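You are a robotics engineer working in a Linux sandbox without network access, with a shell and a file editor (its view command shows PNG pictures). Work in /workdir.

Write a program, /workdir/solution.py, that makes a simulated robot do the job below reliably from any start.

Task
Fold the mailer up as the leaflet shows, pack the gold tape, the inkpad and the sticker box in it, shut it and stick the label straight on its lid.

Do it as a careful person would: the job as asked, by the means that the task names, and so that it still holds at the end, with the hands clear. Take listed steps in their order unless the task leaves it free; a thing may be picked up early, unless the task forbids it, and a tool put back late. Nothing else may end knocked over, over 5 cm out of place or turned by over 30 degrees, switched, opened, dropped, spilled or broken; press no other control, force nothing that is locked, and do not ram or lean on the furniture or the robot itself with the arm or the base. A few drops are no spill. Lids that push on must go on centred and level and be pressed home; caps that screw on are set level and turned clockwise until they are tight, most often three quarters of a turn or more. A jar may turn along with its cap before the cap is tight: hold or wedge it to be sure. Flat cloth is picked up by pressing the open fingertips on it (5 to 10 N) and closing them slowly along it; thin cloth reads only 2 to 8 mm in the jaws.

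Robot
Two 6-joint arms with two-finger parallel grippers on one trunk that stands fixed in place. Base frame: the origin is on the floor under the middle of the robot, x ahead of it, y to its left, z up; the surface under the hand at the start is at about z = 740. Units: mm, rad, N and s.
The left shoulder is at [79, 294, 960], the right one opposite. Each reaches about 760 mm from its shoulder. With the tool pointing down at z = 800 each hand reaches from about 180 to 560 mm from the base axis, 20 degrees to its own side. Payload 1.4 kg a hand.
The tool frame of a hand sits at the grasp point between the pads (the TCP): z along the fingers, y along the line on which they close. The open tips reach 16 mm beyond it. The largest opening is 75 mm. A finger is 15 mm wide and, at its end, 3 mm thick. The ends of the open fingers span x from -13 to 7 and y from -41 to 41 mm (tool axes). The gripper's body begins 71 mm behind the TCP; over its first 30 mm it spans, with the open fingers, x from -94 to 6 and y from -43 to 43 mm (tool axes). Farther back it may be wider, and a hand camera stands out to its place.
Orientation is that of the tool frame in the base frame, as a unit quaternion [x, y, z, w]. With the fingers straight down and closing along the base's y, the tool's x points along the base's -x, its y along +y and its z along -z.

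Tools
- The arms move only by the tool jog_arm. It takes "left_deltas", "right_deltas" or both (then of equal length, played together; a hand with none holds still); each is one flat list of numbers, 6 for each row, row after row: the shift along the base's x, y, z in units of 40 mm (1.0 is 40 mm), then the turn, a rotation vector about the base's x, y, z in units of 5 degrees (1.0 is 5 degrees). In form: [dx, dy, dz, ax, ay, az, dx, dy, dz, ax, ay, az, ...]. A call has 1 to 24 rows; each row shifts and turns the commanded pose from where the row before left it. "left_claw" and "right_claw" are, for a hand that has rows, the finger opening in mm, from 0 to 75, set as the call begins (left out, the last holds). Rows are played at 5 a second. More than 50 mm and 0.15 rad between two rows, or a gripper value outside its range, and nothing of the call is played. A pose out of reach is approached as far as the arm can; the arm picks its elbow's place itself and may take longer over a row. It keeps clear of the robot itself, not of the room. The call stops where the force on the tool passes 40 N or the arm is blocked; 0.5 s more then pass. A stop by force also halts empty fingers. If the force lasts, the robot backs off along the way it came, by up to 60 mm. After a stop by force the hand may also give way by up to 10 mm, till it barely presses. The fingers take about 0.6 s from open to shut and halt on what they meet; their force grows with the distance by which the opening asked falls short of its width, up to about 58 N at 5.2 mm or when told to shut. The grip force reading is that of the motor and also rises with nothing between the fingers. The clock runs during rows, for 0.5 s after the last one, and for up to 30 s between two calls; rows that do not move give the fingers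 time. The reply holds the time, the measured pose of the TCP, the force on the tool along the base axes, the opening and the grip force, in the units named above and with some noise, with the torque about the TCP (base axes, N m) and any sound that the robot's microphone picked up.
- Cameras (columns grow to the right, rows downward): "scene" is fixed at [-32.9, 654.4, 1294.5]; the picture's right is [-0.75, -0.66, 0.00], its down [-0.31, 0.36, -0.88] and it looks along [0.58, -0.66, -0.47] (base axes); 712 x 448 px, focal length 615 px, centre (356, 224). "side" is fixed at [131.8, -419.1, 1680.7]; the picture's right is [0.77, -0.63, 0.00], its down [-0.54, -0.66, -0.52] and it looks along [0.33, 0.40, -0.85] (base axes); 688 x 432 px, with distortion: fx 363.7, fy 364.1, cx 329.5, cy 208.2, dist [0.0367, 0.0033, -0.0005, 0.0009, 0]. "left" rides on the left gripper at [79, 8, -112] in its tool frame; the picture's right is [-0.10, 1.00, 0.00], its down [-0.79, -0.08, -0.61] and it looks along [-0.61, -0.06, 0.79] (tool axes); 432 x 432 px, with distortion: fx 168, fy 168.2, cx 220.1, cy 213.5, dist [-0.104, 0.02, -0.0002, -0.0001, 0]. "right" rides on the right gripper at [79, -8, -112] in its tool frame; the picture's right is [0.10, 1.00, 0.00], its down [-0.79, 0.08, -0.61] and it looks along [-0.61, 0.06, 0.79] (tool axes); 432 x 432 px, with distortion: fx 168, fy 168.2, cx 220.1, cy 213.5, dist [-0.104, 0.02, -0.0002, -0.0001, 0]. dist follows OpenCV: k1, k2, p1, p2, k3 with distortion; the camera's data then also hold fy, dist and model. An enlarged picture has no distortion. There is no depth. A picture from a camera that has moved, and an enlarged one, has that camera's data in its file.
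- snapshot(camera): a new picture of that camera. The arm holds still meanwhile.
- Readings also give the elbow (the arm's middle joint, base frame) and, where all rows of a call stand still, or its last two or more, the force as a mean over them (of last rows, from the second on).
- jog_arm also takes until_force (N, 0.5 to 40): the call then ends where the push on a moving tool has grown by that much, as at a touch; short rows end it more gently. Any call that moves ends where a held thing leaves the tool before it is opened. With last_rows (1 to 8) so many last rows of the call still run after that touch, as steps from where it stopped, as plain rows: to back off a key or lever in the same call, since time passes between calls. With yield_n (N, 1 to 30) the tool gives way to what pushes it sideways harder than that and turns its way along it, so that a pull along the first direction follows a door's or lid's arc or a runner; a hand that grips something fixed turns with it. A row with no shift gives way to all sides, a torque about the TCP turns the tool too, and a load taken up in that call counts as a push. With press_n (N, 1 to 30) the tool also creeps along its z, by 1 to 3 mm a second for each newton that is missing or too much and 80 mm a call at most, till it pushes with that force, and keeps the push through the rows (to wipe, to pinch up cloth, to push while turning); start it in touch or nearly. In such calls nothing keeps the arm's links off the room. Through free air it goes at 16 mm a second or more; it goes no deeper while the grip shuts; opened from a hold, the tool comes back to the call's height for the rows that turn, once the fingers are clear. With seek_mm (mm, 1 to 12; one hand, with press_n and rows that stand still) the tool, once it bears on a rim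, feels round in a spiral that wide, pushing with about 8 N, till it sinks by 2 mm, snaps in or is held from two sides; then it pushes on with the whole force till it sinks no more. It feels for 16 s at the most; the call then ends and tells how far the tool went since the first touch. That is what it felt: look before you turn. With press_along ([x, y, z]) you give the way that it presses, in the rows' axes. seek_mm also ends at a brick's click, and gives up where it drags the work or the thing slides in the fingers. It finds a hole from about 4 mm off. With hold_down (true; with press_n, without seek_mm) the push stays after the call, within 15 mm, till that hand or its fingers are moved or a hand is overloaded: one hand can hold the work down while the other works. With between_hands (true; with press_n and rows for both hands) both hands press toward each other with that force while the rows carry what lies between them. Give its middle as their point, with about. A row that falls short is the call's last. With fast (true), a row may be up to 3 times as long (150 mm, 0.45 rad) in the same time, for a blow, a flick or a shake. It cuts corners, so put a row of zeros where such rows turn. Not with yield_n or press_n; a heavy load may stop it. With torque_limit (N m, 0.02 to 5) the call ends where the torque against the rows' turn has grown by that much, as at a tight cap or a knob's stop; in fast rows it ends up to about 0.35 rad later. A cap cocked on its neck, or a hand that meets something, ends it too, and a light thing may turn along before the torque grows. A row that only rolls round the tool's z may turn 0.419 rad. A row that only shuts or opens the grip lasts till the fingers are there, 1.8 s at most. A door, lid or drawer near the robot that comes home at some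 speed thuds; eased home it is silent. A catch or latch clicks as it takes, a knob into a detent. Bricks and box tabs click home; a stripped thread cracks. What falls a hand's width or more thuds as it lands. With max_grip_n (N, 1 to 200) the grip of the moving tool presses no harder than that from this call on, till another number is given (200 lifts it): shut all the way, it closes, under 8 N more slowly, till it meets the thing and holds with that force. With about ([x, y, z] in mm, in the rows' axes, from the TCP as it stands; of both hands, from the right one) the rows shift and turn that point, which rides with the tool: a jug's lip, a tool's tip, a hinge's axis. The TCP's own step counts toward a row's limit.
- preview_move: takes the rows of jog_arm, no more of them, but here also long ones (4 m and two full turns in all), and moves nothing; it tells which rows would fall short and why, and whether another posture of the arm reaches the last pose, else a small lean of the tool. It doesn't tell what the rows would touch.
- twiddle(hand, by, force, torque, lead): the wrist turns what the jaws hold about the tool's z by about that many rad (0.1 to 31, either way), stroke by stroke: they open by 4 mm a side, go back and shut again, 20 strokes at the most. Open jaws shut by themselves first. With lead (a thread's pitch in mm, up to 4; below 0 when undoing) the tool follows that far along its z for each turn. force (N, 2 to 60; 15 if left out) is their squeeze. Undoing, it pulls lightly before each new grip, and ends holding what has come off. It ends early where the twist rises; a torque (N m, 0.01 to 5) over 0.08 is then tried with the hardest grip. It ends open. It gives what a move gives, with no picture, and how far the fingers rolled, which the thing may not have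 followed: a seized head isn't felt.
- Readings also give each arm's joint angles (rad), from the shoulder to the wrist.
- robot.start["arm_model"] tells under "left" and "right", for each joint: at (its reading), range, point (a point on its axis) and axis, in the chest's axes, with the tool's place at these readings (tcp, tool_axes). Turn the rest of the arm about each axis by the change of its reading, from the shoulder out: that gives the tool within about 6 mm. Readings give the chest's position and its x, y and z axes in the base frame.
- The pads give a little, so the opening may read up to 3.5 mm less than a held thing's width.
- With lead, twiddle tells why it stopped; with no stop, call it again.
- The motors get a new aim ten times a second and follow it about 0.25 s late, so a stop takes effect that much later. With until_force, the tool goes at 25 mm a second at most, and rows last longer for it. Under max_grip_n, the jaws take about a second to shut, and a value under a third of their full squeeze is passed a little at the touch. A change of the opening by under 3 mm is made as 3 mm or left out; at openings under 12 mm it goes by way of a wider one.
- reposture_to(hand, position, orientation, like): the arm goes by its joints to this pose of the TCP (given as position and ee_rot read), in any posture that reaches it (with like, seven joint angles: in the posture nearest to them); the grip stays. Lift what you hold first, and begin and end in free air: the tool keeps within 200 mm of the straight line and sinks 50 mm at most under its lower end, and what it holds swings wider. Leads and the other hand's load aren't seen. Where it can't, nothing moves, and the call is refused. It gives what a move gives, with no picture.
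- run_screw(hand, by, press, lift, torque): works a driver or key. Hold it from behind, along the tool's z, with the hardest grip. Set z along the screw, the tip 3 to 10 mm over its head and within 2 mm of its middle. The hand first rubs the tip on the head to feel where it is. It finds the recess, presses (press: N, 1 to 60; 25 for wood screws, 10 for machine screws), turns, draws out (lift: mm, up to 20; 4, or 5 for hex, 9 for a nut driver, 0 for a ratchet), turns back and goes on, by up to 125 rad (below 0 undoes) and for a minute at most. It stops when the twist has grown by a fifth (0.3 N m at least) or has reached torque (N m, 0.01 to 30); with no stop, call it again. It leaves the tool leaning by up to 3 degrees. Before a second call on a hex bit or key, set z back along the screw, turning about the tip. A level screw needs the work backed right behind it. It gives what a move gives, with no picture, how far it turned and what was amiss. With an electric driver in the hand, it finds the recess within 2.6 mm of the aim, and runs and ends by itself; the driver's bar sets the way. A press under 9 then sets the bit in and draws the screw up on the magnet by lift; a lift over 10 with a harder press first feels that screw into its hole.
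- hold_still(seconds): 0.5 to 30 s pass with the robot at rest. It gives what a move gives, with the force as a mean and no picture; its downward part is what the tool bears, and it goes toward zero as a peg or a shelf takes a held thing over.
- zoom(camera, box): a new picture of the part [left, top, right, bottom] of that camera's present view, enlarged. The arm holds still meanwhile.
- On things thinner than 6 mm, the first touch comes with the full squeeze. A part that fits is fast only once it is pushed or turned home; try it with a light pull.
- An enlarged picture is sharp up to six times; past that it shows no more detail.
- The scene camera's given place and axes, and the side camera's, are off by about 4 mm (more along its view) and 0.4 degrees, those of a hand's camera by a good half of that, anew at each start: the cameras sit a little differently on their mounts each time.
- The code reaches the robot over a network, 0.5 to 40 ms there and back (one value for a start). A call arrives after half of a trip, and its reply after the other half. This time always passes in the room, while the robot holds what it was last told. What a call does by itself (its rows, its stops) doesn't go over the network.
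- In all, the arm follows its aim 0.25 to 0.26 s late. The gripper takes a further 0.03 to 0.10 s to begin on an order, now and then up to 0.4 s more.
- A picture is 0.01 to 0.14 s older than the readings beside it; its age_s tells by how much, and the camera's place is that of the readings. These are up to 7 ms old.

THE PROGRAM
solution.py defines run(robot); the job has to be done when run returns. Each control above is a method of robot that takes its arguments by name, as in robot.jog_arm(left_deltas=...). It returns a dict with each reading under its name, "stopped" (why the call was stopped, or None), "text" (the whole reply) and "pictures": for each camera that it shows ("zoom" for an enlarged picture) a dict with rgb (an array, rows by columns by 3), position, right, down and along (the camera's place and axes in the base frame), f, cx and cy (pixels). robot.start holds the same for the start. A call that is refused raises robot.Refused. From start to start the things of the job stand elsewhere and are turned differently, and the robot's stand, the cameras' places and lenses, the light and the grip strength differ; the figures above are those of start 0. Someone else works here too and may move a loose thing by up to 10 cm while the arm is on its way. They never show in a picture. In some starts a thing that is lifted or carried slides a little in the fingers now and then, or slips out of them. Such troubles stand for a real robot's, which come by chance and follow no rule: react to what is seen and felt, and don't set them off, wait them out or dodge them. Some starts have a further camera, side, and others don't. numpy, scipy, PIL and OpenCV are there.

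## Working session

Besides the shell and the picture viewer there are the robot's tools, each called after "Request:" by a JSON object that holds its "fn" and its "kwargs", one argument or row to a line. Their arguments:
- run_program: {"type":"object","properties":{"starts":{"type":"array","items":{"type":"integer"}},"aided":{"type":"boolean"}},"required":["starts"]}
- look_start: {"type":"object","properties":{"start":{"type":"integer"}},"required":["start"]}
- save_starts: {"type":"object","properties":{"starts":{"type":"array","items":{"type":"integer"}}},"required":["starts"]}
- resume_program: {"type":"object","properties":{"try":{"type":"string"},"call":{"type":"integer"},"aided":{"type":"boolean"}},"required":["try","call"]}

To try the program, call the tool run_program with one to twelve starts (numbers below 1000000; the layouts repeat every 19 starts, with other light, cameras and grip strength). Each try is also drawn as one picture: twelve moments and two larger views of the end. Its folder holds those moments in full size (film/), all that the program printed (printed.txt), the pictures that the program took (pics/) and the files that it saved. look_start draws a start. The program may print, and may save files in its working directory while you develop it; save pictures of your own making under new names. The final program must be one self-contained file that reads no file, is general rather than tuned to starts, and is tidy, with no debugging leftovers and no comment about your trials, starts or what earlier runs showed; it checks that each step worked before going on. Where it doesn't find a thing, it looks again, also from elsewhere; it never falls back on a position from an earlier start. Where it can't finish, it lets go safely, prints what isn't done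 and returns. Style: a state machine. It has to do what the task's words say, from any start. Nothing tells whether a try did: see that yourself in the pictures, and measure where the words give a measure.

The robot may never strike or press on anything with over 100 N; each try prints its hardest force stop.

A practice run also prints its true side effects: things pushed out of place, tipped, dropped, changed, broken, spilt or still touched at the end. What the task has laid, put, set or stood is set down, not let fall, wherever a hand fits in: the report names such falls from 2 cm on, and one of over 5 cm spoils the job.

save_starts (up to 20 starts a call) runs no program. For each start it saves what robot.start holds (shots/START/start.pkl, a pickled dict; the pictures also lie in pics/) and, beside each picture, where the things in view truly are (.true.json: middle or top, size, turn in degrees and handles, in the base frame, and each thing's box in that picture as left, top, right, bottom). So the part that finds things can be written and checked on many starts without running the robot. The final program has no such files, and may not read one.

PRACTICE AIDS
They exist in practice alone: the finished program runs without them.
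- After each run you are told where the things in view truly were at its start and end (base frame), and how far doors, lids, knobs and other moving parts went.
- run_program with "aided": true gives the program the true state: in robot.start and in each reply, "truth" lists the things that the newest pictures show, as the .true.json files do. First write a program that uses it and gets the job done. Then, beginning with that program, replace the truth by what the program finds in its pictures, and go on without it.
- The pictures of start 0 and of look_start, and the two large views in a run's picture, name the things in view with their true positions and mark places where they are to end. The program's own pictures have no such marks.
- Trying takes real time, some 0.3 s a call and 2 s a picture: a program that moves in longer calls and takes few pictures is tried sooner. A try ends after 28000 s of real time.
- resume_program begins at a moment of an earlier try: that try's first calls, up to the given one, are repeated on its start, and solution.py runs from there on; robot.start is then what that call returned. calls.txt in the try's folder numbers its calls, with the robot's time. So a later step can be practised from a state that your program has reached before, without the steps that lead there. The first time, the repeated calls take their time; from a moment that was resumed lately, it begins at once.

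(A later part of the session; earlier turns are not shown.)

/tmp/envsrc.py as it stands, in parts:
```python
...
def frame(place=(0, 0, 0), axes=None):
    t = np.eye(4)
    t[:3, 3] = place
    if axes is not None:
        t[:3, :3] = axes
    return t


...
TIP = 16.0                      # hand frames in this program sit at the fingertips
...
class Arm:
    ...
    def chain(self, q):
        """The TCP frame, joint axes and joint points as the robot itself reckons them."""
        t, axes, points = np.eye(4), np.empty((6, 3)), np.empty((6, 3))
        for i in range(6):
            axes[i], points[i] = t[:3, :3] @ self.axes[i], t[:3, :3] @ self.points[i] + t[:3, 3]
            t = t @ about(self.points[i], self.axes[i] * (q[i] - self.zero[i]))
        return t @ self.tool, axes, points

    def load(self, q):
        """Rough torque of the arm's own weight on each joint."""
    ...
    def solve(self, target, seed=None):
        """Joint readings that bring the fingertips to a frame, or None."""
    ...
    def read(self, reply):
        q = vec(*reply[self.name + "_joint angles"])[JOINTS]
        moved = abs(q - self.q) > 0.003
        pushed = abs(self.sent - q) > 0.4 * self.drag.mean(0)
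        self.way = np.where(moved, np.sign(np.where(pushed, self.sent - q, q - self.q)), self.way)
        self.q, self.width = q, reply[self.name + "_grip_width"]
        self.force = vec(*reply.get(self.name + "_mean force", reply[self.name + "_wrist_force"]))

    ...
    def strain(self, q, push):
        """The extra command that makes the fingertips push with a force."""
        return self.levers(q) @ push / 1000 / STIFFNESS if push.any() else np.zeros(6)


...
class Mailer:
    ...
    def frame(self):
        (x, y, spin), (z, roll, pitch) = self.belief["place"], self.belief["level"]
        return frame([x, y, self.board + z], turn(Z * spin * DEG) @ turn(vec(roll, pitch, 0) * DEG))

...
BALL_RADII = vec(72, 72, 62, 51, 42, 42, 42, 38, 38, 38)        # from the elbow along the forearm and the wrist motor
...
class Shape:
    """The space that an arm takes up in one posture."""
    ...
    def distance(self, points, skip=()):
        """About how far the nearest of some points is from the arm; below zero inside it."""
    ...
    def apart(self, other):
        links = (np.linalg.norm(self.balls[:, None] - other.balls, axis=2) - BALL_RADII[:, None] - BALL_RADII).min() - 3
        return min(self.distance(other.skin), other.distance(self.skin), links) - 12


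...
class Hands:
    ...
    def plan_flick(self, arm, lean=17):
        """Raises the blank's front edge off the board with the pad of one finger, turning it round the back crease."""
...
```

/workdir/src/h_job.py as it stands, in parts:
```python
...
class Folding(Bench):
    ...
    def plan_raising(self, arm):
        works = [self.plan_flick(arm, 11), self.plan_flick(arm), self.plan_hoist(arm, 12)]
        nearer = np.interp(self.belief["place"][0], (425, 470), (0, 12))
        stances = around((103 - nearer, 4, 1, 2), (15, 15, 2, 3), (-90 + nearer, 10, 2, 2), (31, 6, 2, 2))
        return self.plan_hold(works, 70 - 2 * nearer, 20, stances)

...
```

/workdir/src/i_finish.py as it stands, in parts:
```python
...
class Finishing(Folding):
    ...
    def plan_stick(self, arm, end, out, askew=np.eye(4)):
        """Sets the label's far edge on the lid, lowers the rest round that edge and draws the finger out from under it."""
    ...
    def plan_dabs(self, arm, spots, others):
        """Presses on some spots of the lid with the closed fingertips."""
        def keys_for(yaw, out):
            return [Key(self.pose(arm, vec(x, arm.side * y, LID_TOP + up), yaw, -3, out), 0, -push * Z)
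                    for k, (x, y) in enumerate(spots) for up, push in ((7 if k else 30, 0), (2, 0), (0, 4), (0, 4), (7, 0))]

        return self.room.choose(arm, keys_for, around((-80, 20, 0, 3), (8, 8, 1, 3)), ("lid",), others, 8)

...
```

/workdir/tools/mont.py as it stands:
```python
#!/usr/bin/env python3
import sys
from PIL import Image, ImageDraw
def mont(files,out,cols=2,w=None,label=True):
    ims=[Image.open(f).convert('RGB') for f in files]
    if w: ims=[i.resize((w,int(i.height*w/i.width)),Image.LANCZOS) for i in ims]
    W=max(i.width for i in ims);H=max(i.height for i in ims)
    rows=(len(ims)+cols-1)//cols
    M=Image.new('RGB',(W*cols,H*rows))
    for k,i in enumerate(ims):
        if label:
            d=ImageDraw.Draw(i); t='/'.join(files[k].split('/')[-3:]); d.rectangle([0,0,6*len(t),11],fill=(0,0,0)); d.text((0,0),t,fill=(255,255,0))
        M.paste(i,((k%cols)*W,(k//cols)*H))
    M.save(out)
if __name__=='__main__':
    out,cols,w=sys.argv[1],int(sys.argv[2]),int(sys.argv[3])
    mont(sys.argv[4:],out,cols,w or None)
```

```bash
cd /workdir && cat src/d_sight.py
```

```text
# ---------------------------------------------------------------- sight

class View:
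    """A picture, with the camera and the arms as they stood when it was taken."""

    def __init__(self, rig, camera, picture):
        self.rig, self.belief, self.camera = rig, rig.belief, camera
        self.rgb = np.asarray(picture["rgb"]).astype(np.float32)
        self.size = vec(*self.rgb.shape[1::-1])
        self.focal = vec(picture["f"], picture.get("fy", picture["f"]))
        self.centre = vec(picture["cx"], picture["cy"]) - 0.5
        self.dist = vec(*picture["dist"]) if picture.get("dist") is not None else np.zeros(5)
        self.given = camera_frame(picture)
        self.arm = next((arm for arm in rig.arms if arm.name == camera), None)
        if camera + " lens" not in self.belief.blocks:
            self.belief.reset(camera + " lens", np.zeros(6), [3, 3, 6, 5, 5, 5])
        self.take_up()

    def take_up(self):
        """Notes how the arms stand. Each picture has a small error of its own."""
        self.postures = {arm: (arm.q.copy(), arm.way.copy(), arm.width) for arm in self.rig.arms}
        self.belief.reset(self.camera + " shake", np.zeros(6), [0.3, 0.3, 0.3, 1.5, 1.5, 1.5] if self.arm else 0.2)
        self.update()

    def update(self):
        """Places the camera by the present belief."""
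        carrier = self.given
        if self.arm:
            q, way, _ = self.postures[self.arm]
            carrier = self.arm.linkage(q + self.arm.error(q, way))[0] @ nudge(self.belief[self.camera + " shake"]) @ self.arm.mount
        else:
            carrier = carrier @ nudge(self.belief[self.camera + " shake"])
        self.frame = carrier @ nudge(self.belief[self.camera + " lens"])
        self.eye = self.frame[:3, 3]

    def sway(self):
        """How the camera shifts and turns with each number of the belief."""
        blocks, out = self.belief.blocks, np.zeros((6, len(self.belief.mean)))
        if self.arm:
            out = self.arm.sway(*self.postures[self.arm][:2], self.eye)
        out[:, blocks[self.camera + " lens"]] = twist_columns(self.frame, self.eye)
        out[:, blocks[self.camera + " shake"]] = twist_columns(self.frame @ inverse(self.arm.mount) if self.arm else self.frame, self.eye)
        return out

    def project(self, points):
        local = (np.asarray(points, float) - self.eye) @ self.frame[:3, :3]
        flat = np.clip(local[..., :2] / np.maximum(local[..., 2:], 1e-3), -8, 8)
        x, y = flat[..., 0], flat[..., 1]
        r = x * x + y * y
        k1, k2, p1, p2, k3 = self.dist
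        grow = np.maximum(1 + r * (k1 + r * (k2 + r * k3)), 0.6)
        bent = np.stack([x * grow + 2 * p1 * x * y + p2 * (r + 2 * x * x),
                         y * grow + p1 * (r + 2 * y * y) + 2 * p2 * x * y], -1)
        return np.clip(self.centre + self.focal * bent, -9999, 9999)

    def rays(self, pixels):
        bent = (np.asarray(pixels, float).reshape(-1, 1, 2) - self.centre) / self.focal
        flat = cv2.undistortPoints(bent, np.eye(3), self.dist).reshape(-1, 2)
        return unit(np.c_[flat, np.ones(len(flat))]) @ self.frame[:3, :3].T

    def on_level(self, pixels, height):
        rays = self.rays(pixels)
        return self.eye + rays * ((height - self.eye[2]) / np.minimum(rays[:, 2:], -1e-3))

    def shows(self, pixels, margin=3):
        return ((pixels >= margin) & (pixels <= self.size - 1 - margin)).all(-1)

    def sample(self, pixels, image=None):
        grid = np.asarray(pixels, np.float32)
        return cv2.remap(self.rgb if image is None else image, grid[..., 0], grid[..., 1], cv2.INTER_LINEAR,
                         borderMode=cv2.BORDER_REPLICATE)

    def hidden(self, points, margin=3.0):
        """Which points an arm hides."""
        hidden, rays = np.zeros(len(points), bool), points - self.eye
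        for arm, (q, way, width) in self.postures.items():
            hand, _, joints = arm.linkage(q + arm.error(q, way))
            for k, (t, planes, _) in enumerate(arm.solids(hand, width)):
                if arm is self.arm and k in (2, 3):
                    continue
                height = planes[:, :3] @ carry(inverse(t), self.eye) + planes[:, 3] - margin
                rate = rays @ (t[:3, :3] @ planes[:, :3].T) + 1e-9
                reach = -height / rate
                enter = np.maximum(np.where(rate < 0, reach, 0).max(1), 0)
                hidden |= enter < np.minimum(np.where(rate > 0, reach, 1).min(1), 1)
            for a, b in zip(joints[:4], joints[1:5]):
                for ball in np.linspace(a, b, int(np.linalg.norm(b - a) / 35) + 2) - self.eye:
                    share = np.clip(rays @ ball / (rays * rays).sum(1), 0, 1)
                    hidden |= np.linalg.norm(share[:, None] * rays - ball, axis=1) < 55
        return hidden

    def gradient(self, points, normals):
        """Change of each point's pixel along its normal as the point moves."""
        pixels = self.project(points)
        return np.stack([((self.project(points + 0.1 * axis) - pixels) * normals).sum(1) * 10 for axis in (X, Y, Z)], 1)

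    def find_fingers(self):
        """Learns how the hand's camera sits on its mount from where it sees the open fingertips."""
        hand, steps = self.arm.hand(), np.arange(-8, 8.01, 0.1)
        slopes, misses = np.zeros((4, len(self.belief.mean))), []
        for side in (1, -1):
            tip = carry(hand, [6, side * (self.arm.width / 2 + 1.9), 0])
            up = unit(cross(self.eye - tip, hand[:3, 1]))
            across = unit(cross(self.eye - tip, up))
            patch = self.sample(self.project(tip - steps[:, None, None] * up + steps[:, None] * across))[..., 2]
            dark = patch < (np.percentile(patch[-20:], 10) + np.percentile(patch[:40], 30)) / 2
            row = np.argmax(dark.sum(1) > 14)
            if not 10 < row < 140 or not 18 < dark[row + 10].sum() < 45:
                return False
            for way, miss in ((up, -steps[row]), (across, steps[dark[row + 5]].mean())):
                slopes[len(misses), self.belief.blocks[self.camera + " lens"]] = -way @ twist_columns(self.frame, tip)[:3]
                misses.append(miss)
        self.belief.learn(slopes, vec(*misses), 0.25)
        self.update()
        return misses


def is_pink(rgb, shaded=False, glare=True):
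    """Which pixels have the card's colour. In the shade over the board it is dark and bluish, in the sun almost white."""
    r, g, b = np.moveaxis(np.log(rgb + 8), -1, 0)
    depth = np.clip((245 - rgb[..., 1]) / 65, -0.15, 1) if glare else 1
    return (r - g > 0.08 * depth) & (r + b - 2 * g > 0.13 * depth) & (r - b > (-0.35 if shaded else -0.06)) & (
        rgb[..., 0] > (28 if shaded else 55))


class Mailer:
    """Where the mailer is and how far each crease is bent, kept up to date from pictures."""

    def __init__(self, belief, board):
        self.belief, self.board, self.locked = belief, board, set()
        belief.reset("place", np.zeros(3), 100)
        belief.reset("level", np.zeros(3), 0.05)
        for name in HINGES:
            self.expect(name, 0, 0.05)

    def expect(self, name, angle, spread):
        self.belief.reset(name, angle, spread)

    def lock(self, name, angle):
        self.expect(name, angle, 0.3)
        self.locked.add(name)

    def angle(self, name):
        return float(self.belief[name][0])

    def angles(self):
        return {name: self.angle(name) for name in HINGES}

    @contextmanager
    def supposing(self, values):
        """For planning ahead: some angles, or the place, are other than now."""
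        mean = self.belief.mean.copy()
        for name, value in values.items():
            self.belief[name][:] = value
        try:
            yield
        finally:
            self.belief.mean = mean

    @property
    def frame(self):
        (x, y, spin), (z, roll, pitch) = self.belief["place"], self.belief["level"]
        return frame([x, y, self.board + z], turn(Z * spin * DEG) @ turn(vec(roll, pitch, 0) * DEG))

    def frames(self):
        return panel_frames(self.frame, self.angles())

    def edges(self, view, frames):
        """Outline points that this view should show against something other than card."""
        owners, points, outward, tangents = [], [], [], []
        for k, (name, (rim, normals, cut)) in enumerate(RIMS.items()):
            t = frames[name]
            sight = unit(carry(inverse(t), view.eye) - rim)
            along = cross(Z, normals)
            across = unit(cross(along, sight))
            across *= np.sign((across * normals).sum(1))[:, None]
            local = rim + CARD / 2 * np.where(cut[:, None], np.sign(sight[:, 2:]) * Z, across)
            keep = abs(sight[:, 2]) > 0.15
            owners.append(np.full(keep.sum(), k))
            points.append(carry(t, local[keep]))
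            outward.append(across[keep] @ t[:3, :3].T)
            tangents.append(along[keep] @ t[:3, :3].T)
        owners, points, outward, tangents = map(np.concatenate, (owners, points, outward, tangents))
        distance = np.linalg.norm(points - view.eye, axis=1)
        pixel = (distance / view.focal[0])[:, None]
        good = view.shows(view.project(points), 5) & ~view.hidden(points)
        for inset in (0, 2):
            good &= card_depth(frames, view.eye, unit(points - inset * pixel * outward - view.eye), owners) > distance - 3
        clear = np.ones(len(points), bool)
        for reach in (1.5, 4):
            clear &= np.isinf(card_depth(frames, view.eye, unit(points + reach * pixel * outward - view.eye), owners))
        good &= clear
        return owners[good], points[good], outward[good], tangents[good]

    def slopes(self, view, frames, owners, points, normals):
        """Change of each point's pixel along its normal with each number of the belief."""
        gradient = view.gradient(points, normals)
        slopes = -np.c_[gradient, cross(points - view.eye, gradient)] @ view.sway()
        blocks, base = self.belief.blocks, frames[None]
        moment = cross(points - base[:3, 3], gradient) * DEG
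        slopes[:, blocks["place"]] = np.c_[gradient[:, :2], moment[:, 2]]
        slopes[:, blocks["level"]] = np.c_[gradient[:, 2], moment @ base[:3, :2]]
        for k, name in enumerate(PANELS):
            mine = owners == k
            while name and mine.any():
                panel, t = PANELS[name], frames[name]
                swing = cross(t[:3, :3] @ panel.axis, points[mine] - carry(t, panel.pivot))
                slopes[mine, blocks[name].start] = (swing * gradient[mine]).sum(1) * DEG
                name = panel.parent
        return slopes

    def search(self, views, rounds=6, count=60):
        """Roughly finds the place and angles, of those in doubt, at which the card best covers the pink in some views."""
        belief, random = self.belief, np.random.default_rng(0)
        numbers = np.concatenate([np.r_[belief.blocks[name]] for name in ["place"] + HINGES])
        fine = vec(2.5, 2.5, 1.5, *[4] * len(HINGES))
        spread = np.sqrt(np.diag(belief.cov))[numbers]
        numbers, fine, spread = (values[spread > fine] for values in (numbers, fine, spread))
        if not len(numbers):
            return
        votes = [np.select([is_pink(view.rgb, glare=False), is_pink(view.rgb), view.rgb.max(2) > 75], [1, 0.4, -1]) for view in views]
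        votes = [cv2.resize(vote, None, fx=1 / 3, fy=1 / 3, interpolation=cv2.INTER_AREA) for vote in votes]
        prior = belief.mean[numbers]

        def merit(guess):
            belief.mean[numbers] = guess
            frames = self.frames()
            points = np.vstack([carry(frames[name], LOOPS[name]) for name in HINGES])
            total = -(((guess - prior) / spread) ** 2).sum() / 2
            for view, vote in zip(views, votes):
                cover = np.zeros(vote.shape, np.uint8)
                for loop in np.split(((view.project(points) - 1) / 3 * 8).astype(np.int32), LOOP_ENDS):
                    cv2.fillPoly(cover, [loop], 1, shift=3)
                total += vote[cover > 0].sum() / 8
            return total

        guesses = prior + spread * random.standard_normal((2 * count, len(prior)))
        for _ in range(rounds):
            best = guesses[np.argsort([-merit(guess) for guess in guesses])[:count // 6]]
            guesses = best.mean(0) + (best.std(0) + fine / 4) * random.standard_normal((count, len(prior)))
            guesses[:2] = best[0], best.mean(0)
        belief.mean[numbers] = best[:4].mean(0)
        belief.cov[numbers] = belief.cov[:, numbers] = 0
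        belief.cov[numbers, numbers] = fine ** 2

    def misses(self, view, pink, shrink):
        """Where a view shows the card's outline: slopes, offsets and scatter of the points found, and the count sought."""
        frames = self.frames()
        owners, points, outward, tangents = self.edges(view, frames)
        if len(points) < 8:
            return np.zeros((0, len(self.belief.mean))), np.zeros(0), np.zeros(0), [0]
        pixels = view.project(points)
        normals = unit((view.project(points + tangents) - pixels)[:, ::-1] * [1, -1])
        normals *= np.sign(((view.project(points + outward) - pixels) * normals).sum(1))[:, None]
        slopes = self.slopes(view, frames, owners, points, normals)
        doubt = np.sqrt(((slopes @ self.belief.cov) * slopes).sum(1))
        reach = np.clip(2.5 * doubt, 0, 36) * shrink + 3
        offsets, found = find_edges(view, pink, pixels, normals, reach)
        view.marks = pixels, offsets, found  #DEV
        return slopes[found], offsets[found], np.maximum(0.7, (reach - 3) / 5)[found], [len(points)]

    def match(self, views):
        """Fits the model to the card's outline in some views. Gives the share of the outline that then agrees."""
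        belief = self.belief
        prior, stiffness = belief.mean.copy(), np.linalg.inv(belief.cov)
        pinks = [is_pink(cv2.GaussianBlur(view.rgb, (0, 0), 0.6), True).astype(np.float32) for view in views]
        for shrink in (1, 0.8, 0.6, 0.4, 0.25, 0.12, 0, 0):
            a, b, scale, sought = map(np.concatenate, zip(*[self.misses(*pair, shrink) for pair in zip(views, pinks)]))
            step = np.zeros(len(prior))
            for _ in range(6):
                weights = 1 / (scale ** 2 + (b - a @ step) ** 2) / 4
                curvature = stiffness + a.T @ (a * weights[:, None])
                step = np.linalg.solve(curvature, a.T @ (weights * b) + stiffness @ (prior - belief.mean))
            belief.mean = belief.mean + step
            for view in views:
                view.update()
        belief.cov = np.linalg.inv(curvature)
        belief.cov = (belief.cov + belief.cov.T) / 2
        return (abs(b - a @ step) < 1.5).sum() / (sought.sum() + 10)

    def track(self, views, slid):
        """Follows the mailer from where it was thought to be, searching wider while the fit is poor."""
        belief, fits = self.belief, []
        mean, cov = belief.mean, belief.cov
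        for wider, enough in ((0, 0.7), (1, 0.7), (2.5, 0.35), (5.5, 0)):
            belief.mean, belief.cov = mean.copy(), cov.copy()
            belief.loosen("place", vec(1, 1, 0.5) * (slid + 12 * wider))
            belief.reset("level", np.zeros(3), vec(0.5, 0.4, 0.4) * (0.1 if self.angle("back") < 20 else 1))
            for name in set(HINGES) - self.locked:
                belief.loosen(name, 3 + 8 * (wider % 5) if self.angle(name) > 8 else min(slid / 4, 0.8))
            for view in views:
                view.update()
            self.search(views)
            fits.append((self.match(views) - 0.03 * min(wider, 3), belief.mean, belief.cov))
            if max(fit[0] for fit in fits) > enough:
                break
        share, belief.mean, belief.cov = max(fits, key=lambda fit: fit[0])
        return share

    def gauge(self, views, hinge, low, high):
        """The angle, of a range, at which a panel's cut edge lies on a grey line that runs beside pink. Also how well."""
        pinks = [np.clip(np.log(cv2.GaussianBlur(view.rgb, (0, 0), 0.8) + 8) @ vec(1, -1, 0), 0.1, 0.5).astype(np.float32)
                 for view in views]
        rim, normals, cut = RIMS[hinge]
        angles, merits = np.arange(low, high + 1, 2.0), []
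        for angle in angles:
            frames = panel_frames(self.frame, {**self.angles(), hinge: angle})
            points, outward = carry(frames[hinge], rim[cut]), normals[cut] @ frames[hinge][:3, :3].T
            marks = []
            for view, pink in zip(views, pinks):
                sight, pixels = unit(points - view.eye), view.project(points)
                seen = ((sight * outward).sum(1) < -0.3) & view.shows(pixels) & ~view.hidden(points)
                seen &= card_depth(frames, view.eye, sight, HINGES.index(hinge)) > np.linalg.norm(points - view.eye, axis=1) - 3
                across = unit(cross(cross(frames[hinge][:3, 2], outward), sight))
                line = view.sample(view.project(points[:, None] + across[:, None] * vec(-3.5, -0.7, 0, 0.7, 3.5)[:, None]), pink)
                marks += list((0.3 * line[:, [0, 4]].min(1) + 0.7 * line[:, [0, 4]].max(1) - line[:, 1:4].mean(1))[seen])
            merits.append(sum(marks) / (len(marks) + 6))
        merits = np.convolve(merits, [0.25, 0.5, 0.25], "same")
        self.merits = merits  #DEV
        return angles[np.argmax(merits)], merits.max()


def find_edges(view, pink, pixels, normals, reach):
    """For each pixel, how far along its normal the pink ends, and whether it does within reach."""
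    steps = np.arange(-reach.max() - 3, reach.max() + 3.01, 0.5)
    line = pixels[:, None] + normals[:, None] * steps[:, None]
    sums = np.cumsum(view.sample(line, pink), 1)
    drop = 2 * sums[:, 6:-6] - sums[:, :-12] - sums[:, 12:]
    steps = steps[6:-6] + 0.25
    drop[(abs(steps) > reach[:, None]) | ~view.shows(line[:, 6:-6])] = 0
    best = np.argmax(drop - 1.5 * abs(steps) / reach[:, None], 1)
    found = drop[np.arange(len(best)), best] > 4
    fine = np.arange(-2.5, 2.51, 0.25)
    colours = view.sample(pixels[:, None] + normals[:, None] * (steps[best][:, None] + fine)[..., None])
    change = unit(colours[:, -1] - colours[:, 0])
    darker = colours[:, 0, 0] - colours[:, -1, 0] > 0.25 * colours[:, 0, 0]
    change[darker] = -X
    rate = np.maximum((np.diff(colours, axis=1) * change[:, None]).sum(2), 0) ** 2
    return steps[best] + rate @ (fine[1:] - 0.125) / (rate.sum(1) + 1e-6), found


def tints(rgb):
    """Masks of the colours that the things on the table have."""
    r, g, b = np.moveaxis(np.log(rgb + 8), -1, 0)
    red, blue, bright = r - g, b - g, rgb.max(-1) > 45
    return {"pink": is_pink(rgb) & (blue < 0.3), "blue": (red < -0.1) & (blue > 0.17) & (blue > -0.7 * red) & bright,
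            "wood": (blue < -0.17) & (blue > -0.52) & (red > 0) & bright, "gold": (blue < -0.52) & (red < -0.5 * blue) & bright,
            "mint": (red < -0.045) & (blue < -0.5 * red) & bright, "purple": (red > 0.1) & (blue > 0.33),
            "white": (np.hypot(red, blue) < 0.13) & (rgb[..., 1] > 135), "black": rgb.max(-1) < 80}


def oblong(length, width):
    return vec((1, 1), (-1, 1), (-1, -1), (1, -1)) * [length / 2, width / 2]


class Figure:
    """A thing with a flat top, known by its outline, the edges of its top and the colours that speak for or against it."""

    def __init__(self, outlines, height, period, pitch, edges=(), **votes):
        self.outlines, self.height, self.period, self.pitch, self.votes = outlines, height, period, pitch, votes
        self.edges = [scale * outlines[0] for scale in edges]
        self.radius = np.linalg.norm(np.vstack(outlines), axis=1).max()

    def charts(self, view, centre, cells, pitch):
        """A view laid out on a level grid: each cell's colour vote, the doubled direction of its edge and its brightness."""
        steps = pitch * np.arange(-cells, cells + 1)
        points = centre + steps[:, None, None] * Y + steps[:, None] * X
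        rgb = cv2.GaussianBlur(view.rgb, (0, 0), max(0.7, 0.4 * pitch * view.focal[0] / np.linalg.norm(centre - view.eye)))
        pixels, masks = view.project(points), tints(rgb)
        seen = view.shows(pixels) & ~view.hidden(points.reshape(-1, 3)).reshape(len(steps), -1)
        votes = view.sample(pixels, sum(np.float32(weight) * masks[name] for name, weight in self.votes.items()))
        light = view.sample(pixels, np.log(rgb + 15))
        dy, dx = np.gradient(light, axis=(0, 1))
        doubled = ((dx + 1j * dy) ** 2).sum(2) / ((dx * dx + dy * dy).sum(2) + 0.002 * pitch)
        bright = np.tanh(5 * (light[..., 0] - cv2.GaussianBlur(light[..., 0], (0, 0), 7 / pitch)))
        return (np.dstack([votes, doubled.real, doubled.imag, bright]) * seen[..., None]).astype(np.float32)

    def stencil(self, cast, cells, halo, pitch):
        """What the charts hold round the thing. The rows of cast tell how its three axes appear in them."""
        size = 2 * cells + 1

        def filled(outlines, height=0):
            mask = np.zeros((4 * size, 4 * size), np.uint8)
            for outline in outlines:
                corners = 4 * (np.vstack([outline @ cast[:2], outline @ cast[:2] - height * cast[2]]) / pitch + cells) + 1.5
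                cv2.fillConvexPoly(mask, cv2.convexHull((8 * corners).round().astype(np.int32)), 255, shift=3)
            return cv2.resize(mask, (size, size), interpolation=cv2.INTER_AREA).astype(np.float32)

        def contrast(part, whole):
            return part / max(part.sum(), 1) - (whole - part) / (whole - part).sum()

        body, lines = filled(self.outlines, self.height), np.zeros((size, size), complex)
        surround = cv2.dilate(body, cv2.getStructuringElement(cv2.MORPH_ELLIPSE, (2 * halo + 1,) * 2))
        for loop in self.edges:
            corners = loop @ cast[:2] / pitch + cells
            for a, b in zip(corners, np.roll(corners, -1, 0)):
                columns, rows = np.linspace(a, b, int(5 * np.linalg.norm(b - a)) + 1, False).round().astype(int).T
                np.add.at(lines, (rows, columns), -complex(*unit(b - a)) ** 2)
        lines = lines / max(abs(lines).sum(), 1)
        ring = contrast(filled(self.edges[:1]) - filled(self.edges[1:]), body) if self.edges[1:] else 0 * body
        return np.dstack([contrast(body, surround), lines.real, lines.imag, 0.7 * ring]).astype(np.float32) / 2

    def scores(self, view, centre, cells, pitch, turns):
        """For each turn and each place of a grid, how clearly a view shows the thing there."""
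        slant = (centre - view.eye)[:2] / ((view.eye - centre)[2] + self.height)
        casts = [axes.T @ np.vstack([np.eye(2), slant]) for axes in turns]
        halo = int(1.3 * self.radius ** 0.5 / pitch) + 1
        edge = int((self.radius * np.linalg.norm(casts[0][:2], 2) + self.height * np.linalg.norm(casts[0][2])) / pitch) + halo + 1
        charts = self.charts(view, centre, cells + edge, pitch)
        return np.array([cv2.matchTemplate(charts, self.stencil(cast, edge, halo, pitch), cv2.TM_CCORR) for cast in casts])

    def find(self, views, centre, reach, yaw=0, turned=180, tilt=np.eye(3)):
        """The frame of the thing's top, at the height of a centre and within reach of that, and how well it fits there."""
        centre, turned = vec(*centre), min(turned, self.period / 2)
        for pitch in (max(3 * self.pitch, reach / 80), self.pitch):
            cells, step = int(reach / pitch) + 1, pitch / self.radius / DEG
            yaws = yaw + np.linspace(-turned, turned, 2 * int(turned / step / 1.5 + 0.9) + 1)
            turns = [tilt @ turn(yaw * DEG * Z) for yaw in yaws]
            scores = np.mean([self.scores(view, centre, cells, pitch, turns) for view in views], 0)
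            best = np.unravel_index(np.argmax(scores), scores.shape)
            near = np.argwhere(scores >= scores.max() - 0.15 * pitch / self.radius)
            k, row, column = near[(abs(near - best) < 5).all(1)].mean(0)
            centre, yaw = centre + pitch * vec(column - cells, row - cells, 0), np.interp(k, range(len(yaws)), yaws)
            reach, turned = 3 * pitch, min(turned, 3 * step)
        return frame(centre, tilt @ turn(yaw * DEG * Z)), scores.max()


BOARD_TOP, LABEL_TOP = 752.0, 827.0
CIRCLE = 20 * np.c_[np.cos(np.arange(0, 6.28, 0.3)), np.sin(np.arange(0, 6.28, 0.3))]
FIGURES = {"board": Figure([oblong(370, 800)], 0, 180, 2.5, blue=1, pink=0.5, wood=-1),
           "blank": Figure([panel.outline for panel in PANELS.values()], 0, 360, 2.5, pink=1, blue=-1, wood=-1),
           "label": Figure([oblong(56, 85)], 0, 180, 0.6, [1], white=1, blue=-0.5, wood=-0.5, black=-0.5, pink=-0.5),
           "gold tape": Figure([CIRCLE], 16, 0, 1, [1, 0.6], gold=1.3, wood=0.2, blue=-0.5, pink=-0.5, purple=-1),
           "inkpad": Figure([oblong(34, 34)], 8, 90, 0.7, [1], purple=1.4, blue=-1, pink=-0.5, wood=-1),
           "sticker box": Figure([oblong(44, 44)], 16, 90, 0.8, [1], mint=1.2, white=0.1, blue=-1, pink=-0.4, wood=-1)}
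```

```bash
cd /workdir && cat tools/at.py; ls runs/096_start70 | grep -v "^v[0-9]\|^ck_" | head -50; sed -n '395,405p' runs/096_start70/calls.txt | cut -c1-200; python3 - <<'E'
import json,glob
for n in (5,24,13,32,4,23):
    for f in sorted(glob.glob(f'shots/{n}/**/*.true.json',recursive=True)):
        T=json.load(open(f))
        T=T if isinstance(T,list) else T.get('things',T)
        for t in T:
            if t['name'] in (('sticker box',) if n%19==5 else ('gold tape',)) or 'board' in t['name'] or 'mat' in t['name']:
                print(n,f.split('/')[-1],{k:v for k,v in t.items() if k!='box'})
        break
E
```

```text
#!/usr/bin/env python3
"""at.py cols width run call... [run call...]: montage of the pictures taken at some calls"""
import sys,glob,subprocess,re
out=[]
for a in sys.argv[3:]:
    if not a.isdigit():
        d='/workdir/runs/'+a; pics=[p for p in sorted(glob.glob(d+'/pics/*.png'),key=lambda p:int(p.split('/')[-1].split('_')[0])) if '/000_' not in p]
        calls=[int(l.split()[0].strip(':')) for l in open(d+'/calls.txt') if re.search('snapshot|zoom',l)]
    else: out.append(pics[calls.index(int(a))])
subprocess.run(['/workdir/tools/mont.py','/tmp/m.png',*sys.argv[1:3],*out])
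calls.txt
f22g.pkl
f22i.pkl
f22s.pkl
f24l.pkl
f375g.pkl
f375i.pkl
f375s.pkl
f377g.pkl
f379g.pkl
f381g.pkl
f397g.pkl
f417g.pkl
f420g.pkl
f422g.pkl
f424g.pkl
f444g.pkl
f447g.pkl
f449g.pkl
f451g.pkl
f472g.pkl
f475g.pkl
f477g.pkl
f479g.pkl
film
film.png
log.txt
pics
printed.txt
solution.py
395 666.6 s snapshot
396 671.5 s jog_arm
397 671.5 s zoom
398 674.5 s jog_arm
399 675.4 s jog_arm
400 676.4 s jog_arm
401 677.9 s jog_arm
402 683.8 s jog_arm
403 685.9 s jog_arm
404 686.9 s jog_arm
405 688.2 s jog_arm
5 000_left.true.json {'name': 'sticker box', 'centre': [715.0, 229.0, 759.0], 'size': [44.0, 44.0, 16.0], 'yaw': -28.0, 'tilt': 24, 'foot_top_z': [740.0, 779.0]}
24 000_left.true.json {'name': 'sticker box', 'centre': [715.0, 229.0, 759.0], 'size': [44.0, 44.0, 16.0], 'yaw': -28.0, 'tilt': 24, 'foot_top_z': [740.0, 779.0]}
24 000_left.true.json {'name': 'blue project board', 'centre': [528.0, 78.0, 746.0], 'size': [800.0, 370.0, 12.0], 'yaw': -89.0, 'tilt': 0, 'foot_top_z': [740.0, 752.0]}
13 000_left.true.json {'name': 'gold tape', 'centre': [732.0, 159.0, 758.0], 'size': [40.0, 40.0, 16.0], 'yaw': 5.0, 'tilt': 33, 'foot_top_z': [739.0, 776.0]}
13 000_left.true.json {'name': 'blue project board', 'centre': [543.0, 30.0, 746.0], 'size': [800.0, 370.0, 12.0], 'yaw': -89.0, 'tilt': 0, 'foot_top_z': [740.0, 752.0]}
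32 000_left.true.json {'name': 'gold tape', 'centre': [732.0, 160.0, 758.0], 'size': [40.0, 40.0, 16.0], 'yaw': 5.0, 'tilt': 33, 'foot_top_z': [739.0, 776.0]}
32 000_left.true.json {'name': 'blue project board', 'centre': [543.0, 30.0, 746.0], 'size': [800.0, 370.0, 12.0], 'yaw': -89.0, 'tilt': 0, 'foot_top_z': [740.0, 752.0]}
4 000_left.true.json {'name': 'gold tape', 'centre': [516.0, 193.0, 760.0], 'size': [40.0, 40.0, 16.0], 'yaw': 162.0, 'tilt': 0, 'foot_top_z': [752.0, 768.0]}
4 000_left.true.json {'name': 'blue project board', 'centre': [335.0, -25.0, 746.0], 'size': [800.0, 370.0, 12.0], 'yaw': -89.0, 'tilt': 0, 'foot_top_z': [740.0, 752.0]}
23 000_left.true.json {'name': 'gold tape', 'centre': [516.0, 193.0, 760.0], 'size': [40.0, 40.0, 16.0], 'yaw': 162.0, 'tilt': 0, 'foot_top_z': [752.0, 768.0]}
23 000_left.true.json {'name': 'blue project board', 'centre': [335.0, -25.0, 746.0], 'size': [800.0, 370.0, 12.0], 'yaw': -89.0, 'tilt': 0, 'foot_top_z': [740.0, 752.0]}
```

```bash
cd /workdir && tools/at.py 3 430 096_start70 381 397 424 096_start62 368 384 409
```

```text
(no output)
```

View /tmp/m.png

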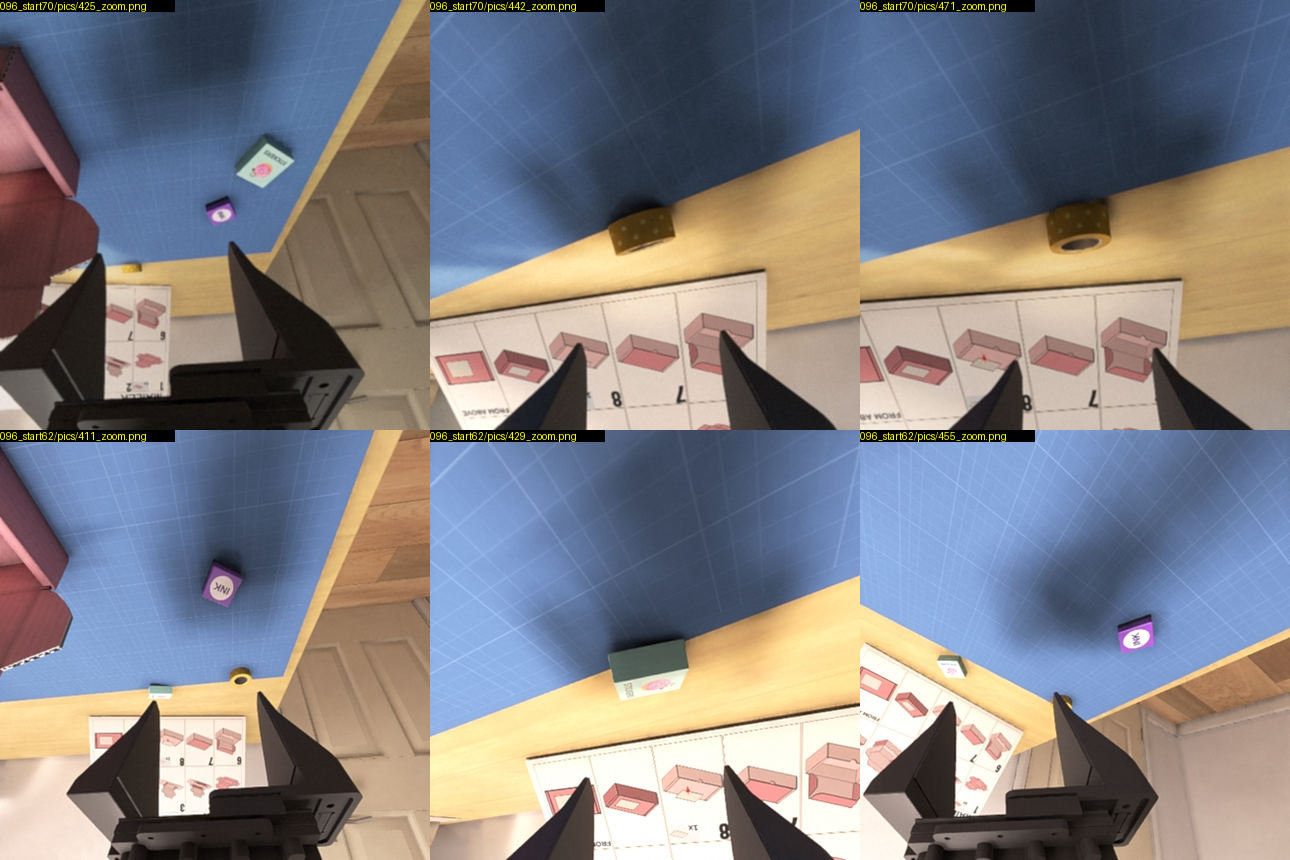

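```bash
cd /workdir && tools/at.py 4 330 096_start58 826 827 096_start66 786 787 096_start72 619 620 096_start73 603 604; sed -n '246,270p' runs/096_start66/log.txt | cut -c1-200; sed -n '84,104p' runs/096_start58/log.txt | cut -c1-200; sed -n '84,120p' runs/096_start65/log.txt | cut -c1-170
```

```text
#764 label 1.00@-156 [0.1,2,0,0]
peel lag 5
peel lag 5
peel lag 4
peel lag 3
peel lag 3
peel lag 5
#780 peeled [346,-312,895,-96,862,928] [410,-282,789,-92] [338.5,-278,919.1]
== stick_label 780 t 1370
#785 saw 0.82 back=91 LW=89(85) at [411,52,8] err [-0.6,0.5,0.1]
#786 label 0.39@0 [3,15.2,1.1,-11.4]
label off [-1.3,12.2,0.5] -9.5
#787 label 0.33@0 [8.6,-10.5,1.1,-7.3]
label off [0.4,-13.9,-1.3] -6.0
#794 hover [411,51,831,-82,812,850] [394.6,88.3,838.8]
#797 laid [409,50,812,-82,805,819] [389.5,86.4,811]
#801 dabbed [409,50,810,-82,804,816] [389.1,86.5,808.4]
#804 open [409,50,814,-82,804,825] [393.2,85.1,816.8]
   ! 805 right hand out of reach, approached as far as the arm can: row 1 (row 1: the arm would meet the other arm; short by 14.0 mm and 0.035 rad)
TROUBLE <run_path>.Trouble: a move was out of reach stick_label:2613 follow:1364 glide:443 play:428 send:352 fall_short:377
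   ! 811 right hand out of reach, approached as far as the arm can: row 3 (row 3: the arm would meet the other arm; short by 10.0 mm and 0.0 rad)
#818 saw 0.87  LW=89(84) RW=90(87) at [416,56,8] err [-0.3,1.5,0.9]
== stick_label1 818 t 1423
#823 saw 0.94  LW=89(83) at [416,56,8] err [0.2,0.9,0.8]
IndexError: list index out of range experiment:2852 work:2686 stick_label:2598
placed [428.9,3,6.6] edge 7
== raise_walls 189 t 311
#194 saw 0.95   at [431,7,7] err [-2.2,-3.6,-0.4]
#200 saw 0.93   at [431,7,7] err [-2,-3.5,-0.4]
#207 saw 0.91   at [431,7,7] err [-1.7,-3.1,-0.2]
   ! 222 left hand out of reach, approached as far as the arm can: row 2 (row 2: the arm would meet the other arm; short by 4.0 mm and 0.0 rad)
TROUBLE <run_path>.Trouble: a move was out of reach raise_walls:1865 hoist:1838 flick:1462 follow:1364 glide:443 play:428 send:352 fall_short:377
   ! 225 left hand out of reach, approached as far as the arm can: row 3 (row 3: the arm would meet the other arm; short by 10.0 mm and 0.0 rad)
#234 saw 0.95   at [431,7,7] err [-2.1,-3.7,-0.5]
== arrange1 234 t 395
placed [428.9,3.3,6.5] edge 7
== raise_walls1 234 t 395
#238 saw 0.93   at [431,7,7] err [-2,-4.2,-0.5]
#244 saw 0.91   at [431,7,7] err [-1.8,-3.6,-0.5]
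#251 saw 0.89   at [431,7,7] err [-1.1,-4,-0.6]
   ! 267 left hand out of reach, approached as far as the arm can: row 2 (row 2: the arm would meet the other arm; short by 6.0 mm and 0.0 rad)
TROUBLE <run_path>.Trouble: a move was out of reach raise_walls:1865 hoist:1838 flick:1462 follow:1364 glide:443 play:428 send:352 fall_short:377
#279 saw 0.94   at [431,7,7] err [-1.8,-3.6,-0.5]
== arrange2 279 t 476
placed [429.2,3.4,6.5] edge 7
== raise_walls2 279 t 476
#351 saw 0.86 RFE=85  at [353,170,0] err [0.3,-0.8,0.3]
#352 gauge right front ear 88.0 0.18 true 84.9
#352 gauge right back ear 82.0 0.17 true 80.1
== right_wall 352 t 647
   ! 354 right hand out of reach, approached as far as the arm can: row 13 (row 13: the arm would meet the robot's body; short by 4.0 mm and 0.017 rad)
second way: <run_path>.Trouble: a move was out of reach travel:1293 play:428 send:354 send:352 fall_short:377
   ! 355 right hand out of reach, approached as far as the arm can: row 1 (row 1: the arm would meet the robot's body; short by 11.0 mm and 0.017 rad)
TROUBLE <run_path>.Trouble: a move was out of reach roll:2127 reach:1372 travel:1293 play:428 send:352 fall_short:377
   ! 361 right hand out of reach, approached as far as the arm can: row 1 (row 1: the arm would meet the robot's body; short by 12.0 mm and 0.017 rad)
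#368 saw 0.95  RFE=85(89) RT=-0(-4) RI=-0(10) at [353,170,0] err [0.2,-0.9,0.2]
== right_ears1 368 t 683
#370 saw 0.93  RFE=85(89) RT=-0(-6) RI=-0(11) at [353,170,0] err [-0.1,-0.9,0.3]
#371 gauge right front ear 84.0 0.18 true 84.9
#371 gauge right back ear 92.0 0.02 true None
place [330,20,0] -4.4
   ! 375 left hand out of reach, approached as far as the arm can: row 15 (row 15: the arm would meet the other arm; short by 9.0 mm and 0.0 rad)
TROUBLE <run_path>.Trouble: a move was out of reach fold_ears:2099 grip_front:1999 follow:1364 glide:443 play:428 send:352 fall_short:377
#387 saw 0.80  RFE=85(31) RBE=80(69) RT=-0(-7) RI=-0(12) at [331,43,0] err [1.1,0.2,-0.1]
== right_ears2 387 t 741
#389 saw 0.90  RFE=85(31) RBE=80(69) RT=-0(-7) RI=-0(11) at [331,43,0] err [1.8,0.2,0.1]
#390 gauge right front ear 88.0 0.17 true 84.9
#390 gauge right back ear 42.0 0.05 true 80.1
place [380,140,-12] -3.7
plan plan_sweep r [-14,12,24] room -1 label 1
#401 saw 0.82  RBE=80(72) RT=-0(-7) RI=-0(11) at [378,141,-12] err [0.7,-0.5,0.4]
#410 bent 145 F 2.1 RBE=140 [378,141,753,-12,0]
#415 saw 0.84 RBE=84 RT=-0(-7) RI=-0(9) at [378,141,-12] err [0.6,-0.2,0.3]
#416 gauge right front ear 88.0 0.18 true None
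#416 gauge right back ear 86.0 0.16 true 83.5
== right_wall1 416 t 821
plan plan_sweep r [-14,12,24] room -1 label 1
   ! 418 right hand out of reach, approached as far as the arm can: row 8 (row 8: the arm would meet the robot's body; short by 4.0 mm and 0.0 rad)
second way: <run_path>.Trouble: a move was out of reach travel:1293 play:428 send:354 send:352 fall_short:377
   ! 419 right hand out of reach, approached as far as the arm can: row 3 (row 3: the arm would meet the robot's body; short by 4.0 mm and 0.0 rad)
#423 under  [381,142,769,-12,1]
#427 saw 0.89 RO=5 RT=2 RT=2(-6) RI=2(11) at [381,142,-12] err [-0.3,-0,0.3]
plan plan_sweep r [-20,12,24] room -1 trunk 0
```

View /tmp/m.png

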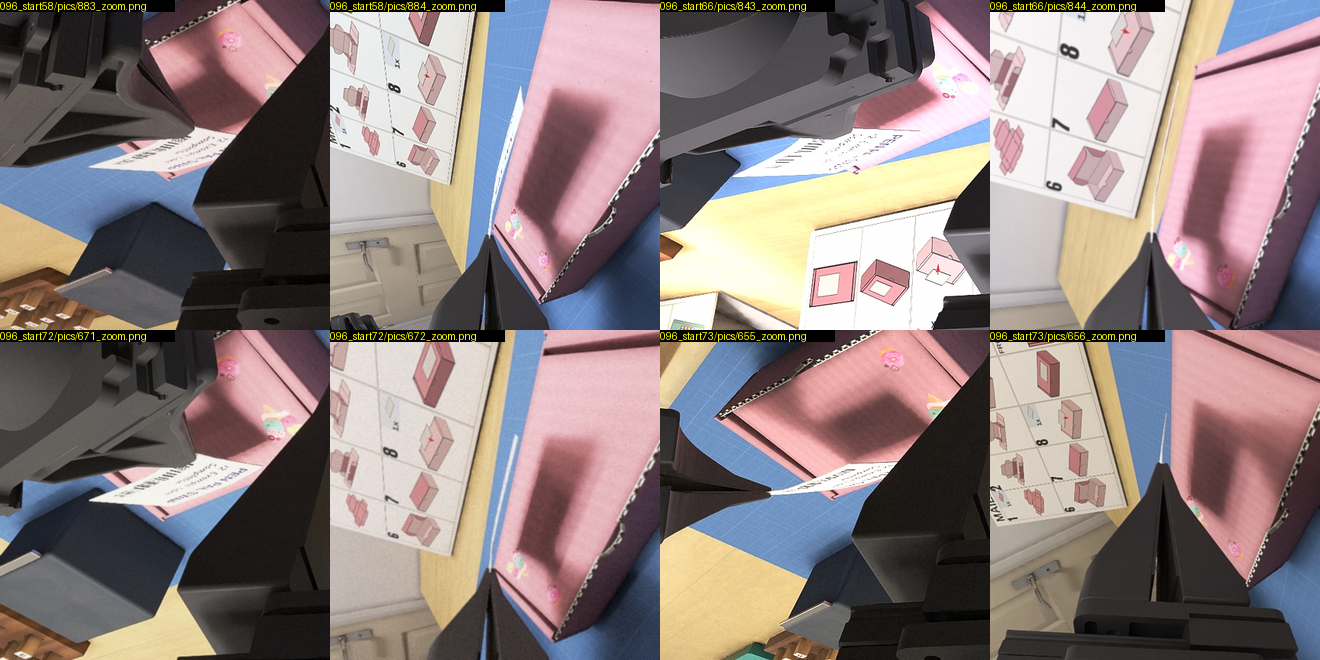

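```bash
cd /workdir && cat tools/env.py tools/ed.py; head -40 exp/body3.py; cat > /tmp/c1.py <<'E'
exec(open('/workdir/tools/env.py').read())
class Nom:
    def __init__(s,a): s.a=a
    def __getattr__(s,k): return getattr(s.a,k)
    def error(s,q,w): return 0
    def linkage(s,q):
        t,ax,p=s.a.chain(q); return t@frame(TIP*Z),ax,p
def det(A,B):
    d=(np.linalg.norm(A.balls[:, None] - B.balls, axis=2) - BALL_RADII[:, None] - BALL_RADII)
    return '%.0f (balls %.0f %s, skin %.0f %.0f)'%(A.apart(B),d.min()-15,tuple(map(int,np.unravel_index(d.argmin(),d.shape))),A.distance(B.skin)-12,B.distance(A.skin)-12)
def cmp(a,ka,b,kb):
    qa,qb=a.solve(ka.frame),b.solve(kb.frame)
    qa=qa+a.strain(qa,ka.push); qb=qb+b.strain(qb,kb.push)
    print('  true',det(Shape(a,qa,ka.width),Shape(b,qb,kb.width)),'nominal',det(Shape(Nom(a),qa,ka.width),Shape(Nom(b),qb,kb.width)))
s=load('runs/096_start66/ck_stick_label.pkl')[0]
L,R=s.rig.arms; R.cargo=[]
p=s.plan_stick(R,*s.corner); d=s.plan_dabs(L,[(3,-5*s.corner[0])],p.shapes[4:]); print(p.option,d.option,d.merit)
for k in p.keys[4:]: cmp(R,k,L,d.keys[2])
s=load('runs/096_start58/ck_raise_walls1.pkl')[0]
L,R=s.rig.arms
h=s.plan_raising(L); print(h.option,h.merit)
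f=s.plan_flick(L)
for k in f.keys[-4:]: cmp(L,k,R,h.keys[1])
E
python3 /tmp/c1.py; sed -n '219,223p;264,268p' runs/096_start58/calls.txt;  sed -n '104,114p' runs/096_start58/log.txt | cut -c1-160
```

```text
import glob,sys
_src=''.join(open(f).read() for f in sorted(glob.glob('/workdir/src/[a-z]_*.py')))+open('/workdir/src/dev.py').read()+open('/workdir/exp/common.py').read()
open('/tmp/envsrc.py','w').write(_src)
exec(compile(_src,'/tmp/envsrc.py','exec'),globals())
def load(f): return undump(open(f,'rb').read(),None)
def lastrun(): return sorted(glob.glob('/workdir/runs/*/'))[-1]
def tile(ims,cols,out='/tmp/m.png'):
    H=max(i.shape[0] for i in ims);W=max(i.shape[1] for i in ims);M=np.zeros((H*((len(ims)+cols-1)//cols),W*cols,3),'u1')
    for k,i in enumerate(ims):M[k//cols*H:k//cols*H+i.shape[0],k%cols*W:k%cols*W+i.shape[1]]=i
    cv2.imwrite(out,M)
def start_of(n):
    st=pickle.load(open(f'/workdir/shots/{n}/start.pkl','rb'));T={}
    for f in glob.glob(f'/workdir/shots/{n}/pics/*.true.json'):
        d=json.load(open(f))
        for t in (d if isinstance(d,list) else d['things']): T[t['name']]=t
    return st,T
fr = lambda t: frame(t['centre'], turn(Z * (t['yaw'] + 90) * DEG))
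def sub(f,a,b):
    f='/workdir/'+f if '/' in f else __import__('glob').glob('/workdir/src/'+f+'_*.py')[0]
    t=open(f).read(); assert t.count(a)==1,(f,t.count(a),a); open(f,'w').write(t.replace(a,b))
def put(f,name,text):
    """replace the method or function `name` (with decorators) by text"""
    import ast
    f='/workdir/'+f if '/' in f else __import__('glob').glob('/workdir/src/'+f+'_*.py')[0]
    t=open(f).read(); n=[n for n in ast.walk(ast.parse(t)) if isinstance(n,(ast.FunctionDef,ast.ClassDef)) and n.name==name]; assert len(n)==1,(name,len(n)); n=n[0]
    L=t.split('\n'); a=min([n.lineno]+[d.lineno for d in n.decorator_list])-1
    L[a:n.end_lineno+(0 if text else 1)]=text.strip('\n').split('\n') if text else []
    open(f,'w').write('\n'.join(L))
exec(open('/workdir/tools/env.py').read())
blk=Block(frame([-60,0,435]),(400,1000,870),0)
def d(a,h,w):
    return min(blk.distances(carry(t,p)).min() for k,((t,_,_),p) in enumerate(zip(a.solids(h,w),SKINS)) if k not in (2,3))
for n in (53,49,46,50):
    s=load(f'runs/094_start{n}/ck_raise_walls.pkl')[0];L=s.left;print(n,s.belief['place'],L.belief['left zero'],L.belief['left foot'], s.room.blocks['board'].frame[:2,3])
    for lean in (11,17):
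        p=s.plan_flick(L,lean);k=p.keys[1];q=L.solve(k.frame)
        print('  ',p.option,'true %.0f read %.0f'%(d(L,k.frame,30),d(L,L.chain(q)[0]@frame(TIP*Z),30)),[round(d(L,L.chain(q+L.lead(w*vec(0,-1,1,1,0,0)))[0]@frame(TIP*Z),30)) for w in (-1,1)])
for n in range(19):
    st,T=start_of(n);b=fr(T['swap board']);b=b if b[0,0]>0 else b@frame(axes=turn(np.pi*Z))
    lf=[k for k in T if 'leaf' in k]
    print(n,b[:2,3].round(),round(heading(b)/DEG),'mailer',carry(inverse(b),T['mailer']['centre'])[:2].round(),[(carry(inverse(b),T[k]['centre']).round(),round(wrapped(T[k]['yaw']+90-heading(b)/DEG,180)),T[k].get('size')) for k in lf][:1])
[34.] [-80.   0.] 2.7652623748020004
  true 8 (balls 13 (2, 1), skin 10 8) nominal 1 (balls 7 (3, 1), skin 1 2)
  true 3 (balls 10 (3, 1), skin 6 3) nominal -5 (balls 4 (3, 1), skin -5 -1)
  true 18 (balls 19 (3, 1), skin 20 18) nominal 11 (balls 11 (3, 1), skin 19 13)
[102.  30. -89.  43.] -0.6012658347955722
  true 5 (balls 5 (9, 1), skin 33 33) nominal -2 (balls -2 (9, 1), skin 33 33)
  true 1 (balls 1 (9, 1), skin 33 33) nominal -5 (balls -5 (9, 1), skin 33 33)
  true 5 (balls 5 (9, 1), skin 33 33) nominal -0 (balls -0 (9, 1), skin 33 33)
  true 4 (balls 4 (9, 1), skin 33 33) nominal 0 (balls 0 (9, 1), skin 33 33)
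219 374.2 s jog_arm
220 375.1 s jog_arm
221 376.9 s jog_arm
222 377.8 s jog_arm
223 378.7 s jog_arm
264 455.6 s jog_arm
265 456.5 s jog_arm
266 458.2 s jog_arm
267 459.2 s jog_arm
268 460.1 s jog_arm
== raise_walls2 279 t 476
#283 saw 0.92   at [431,7,7] err [-1.7,-3.8,-0.5]
#289 saw 0.91 back=4  at [431,7,7] err [-1.5,-3.7,-0.5]
#297 saw 0.54   at [431,7,7] err [0.4,-3,-0.6]
#314 flicked front=5 back=45 [447,8,791,7,45]
#316 saw 0.92 front=1 back=13 back=13(-0) at [433,7,7] err [-2.9,-3.5,-0.6]
hoist [45,25,62]
#333 saw 0.89 front=96 back=40  at [432,7,6] err [-2.2,-3.7,0.1]
place [430,20,12] 9.6
#342 saw 0.94   at [426,24,12] err [-1.8,-2.8,0.1]
== front_wall 342 t 626
```

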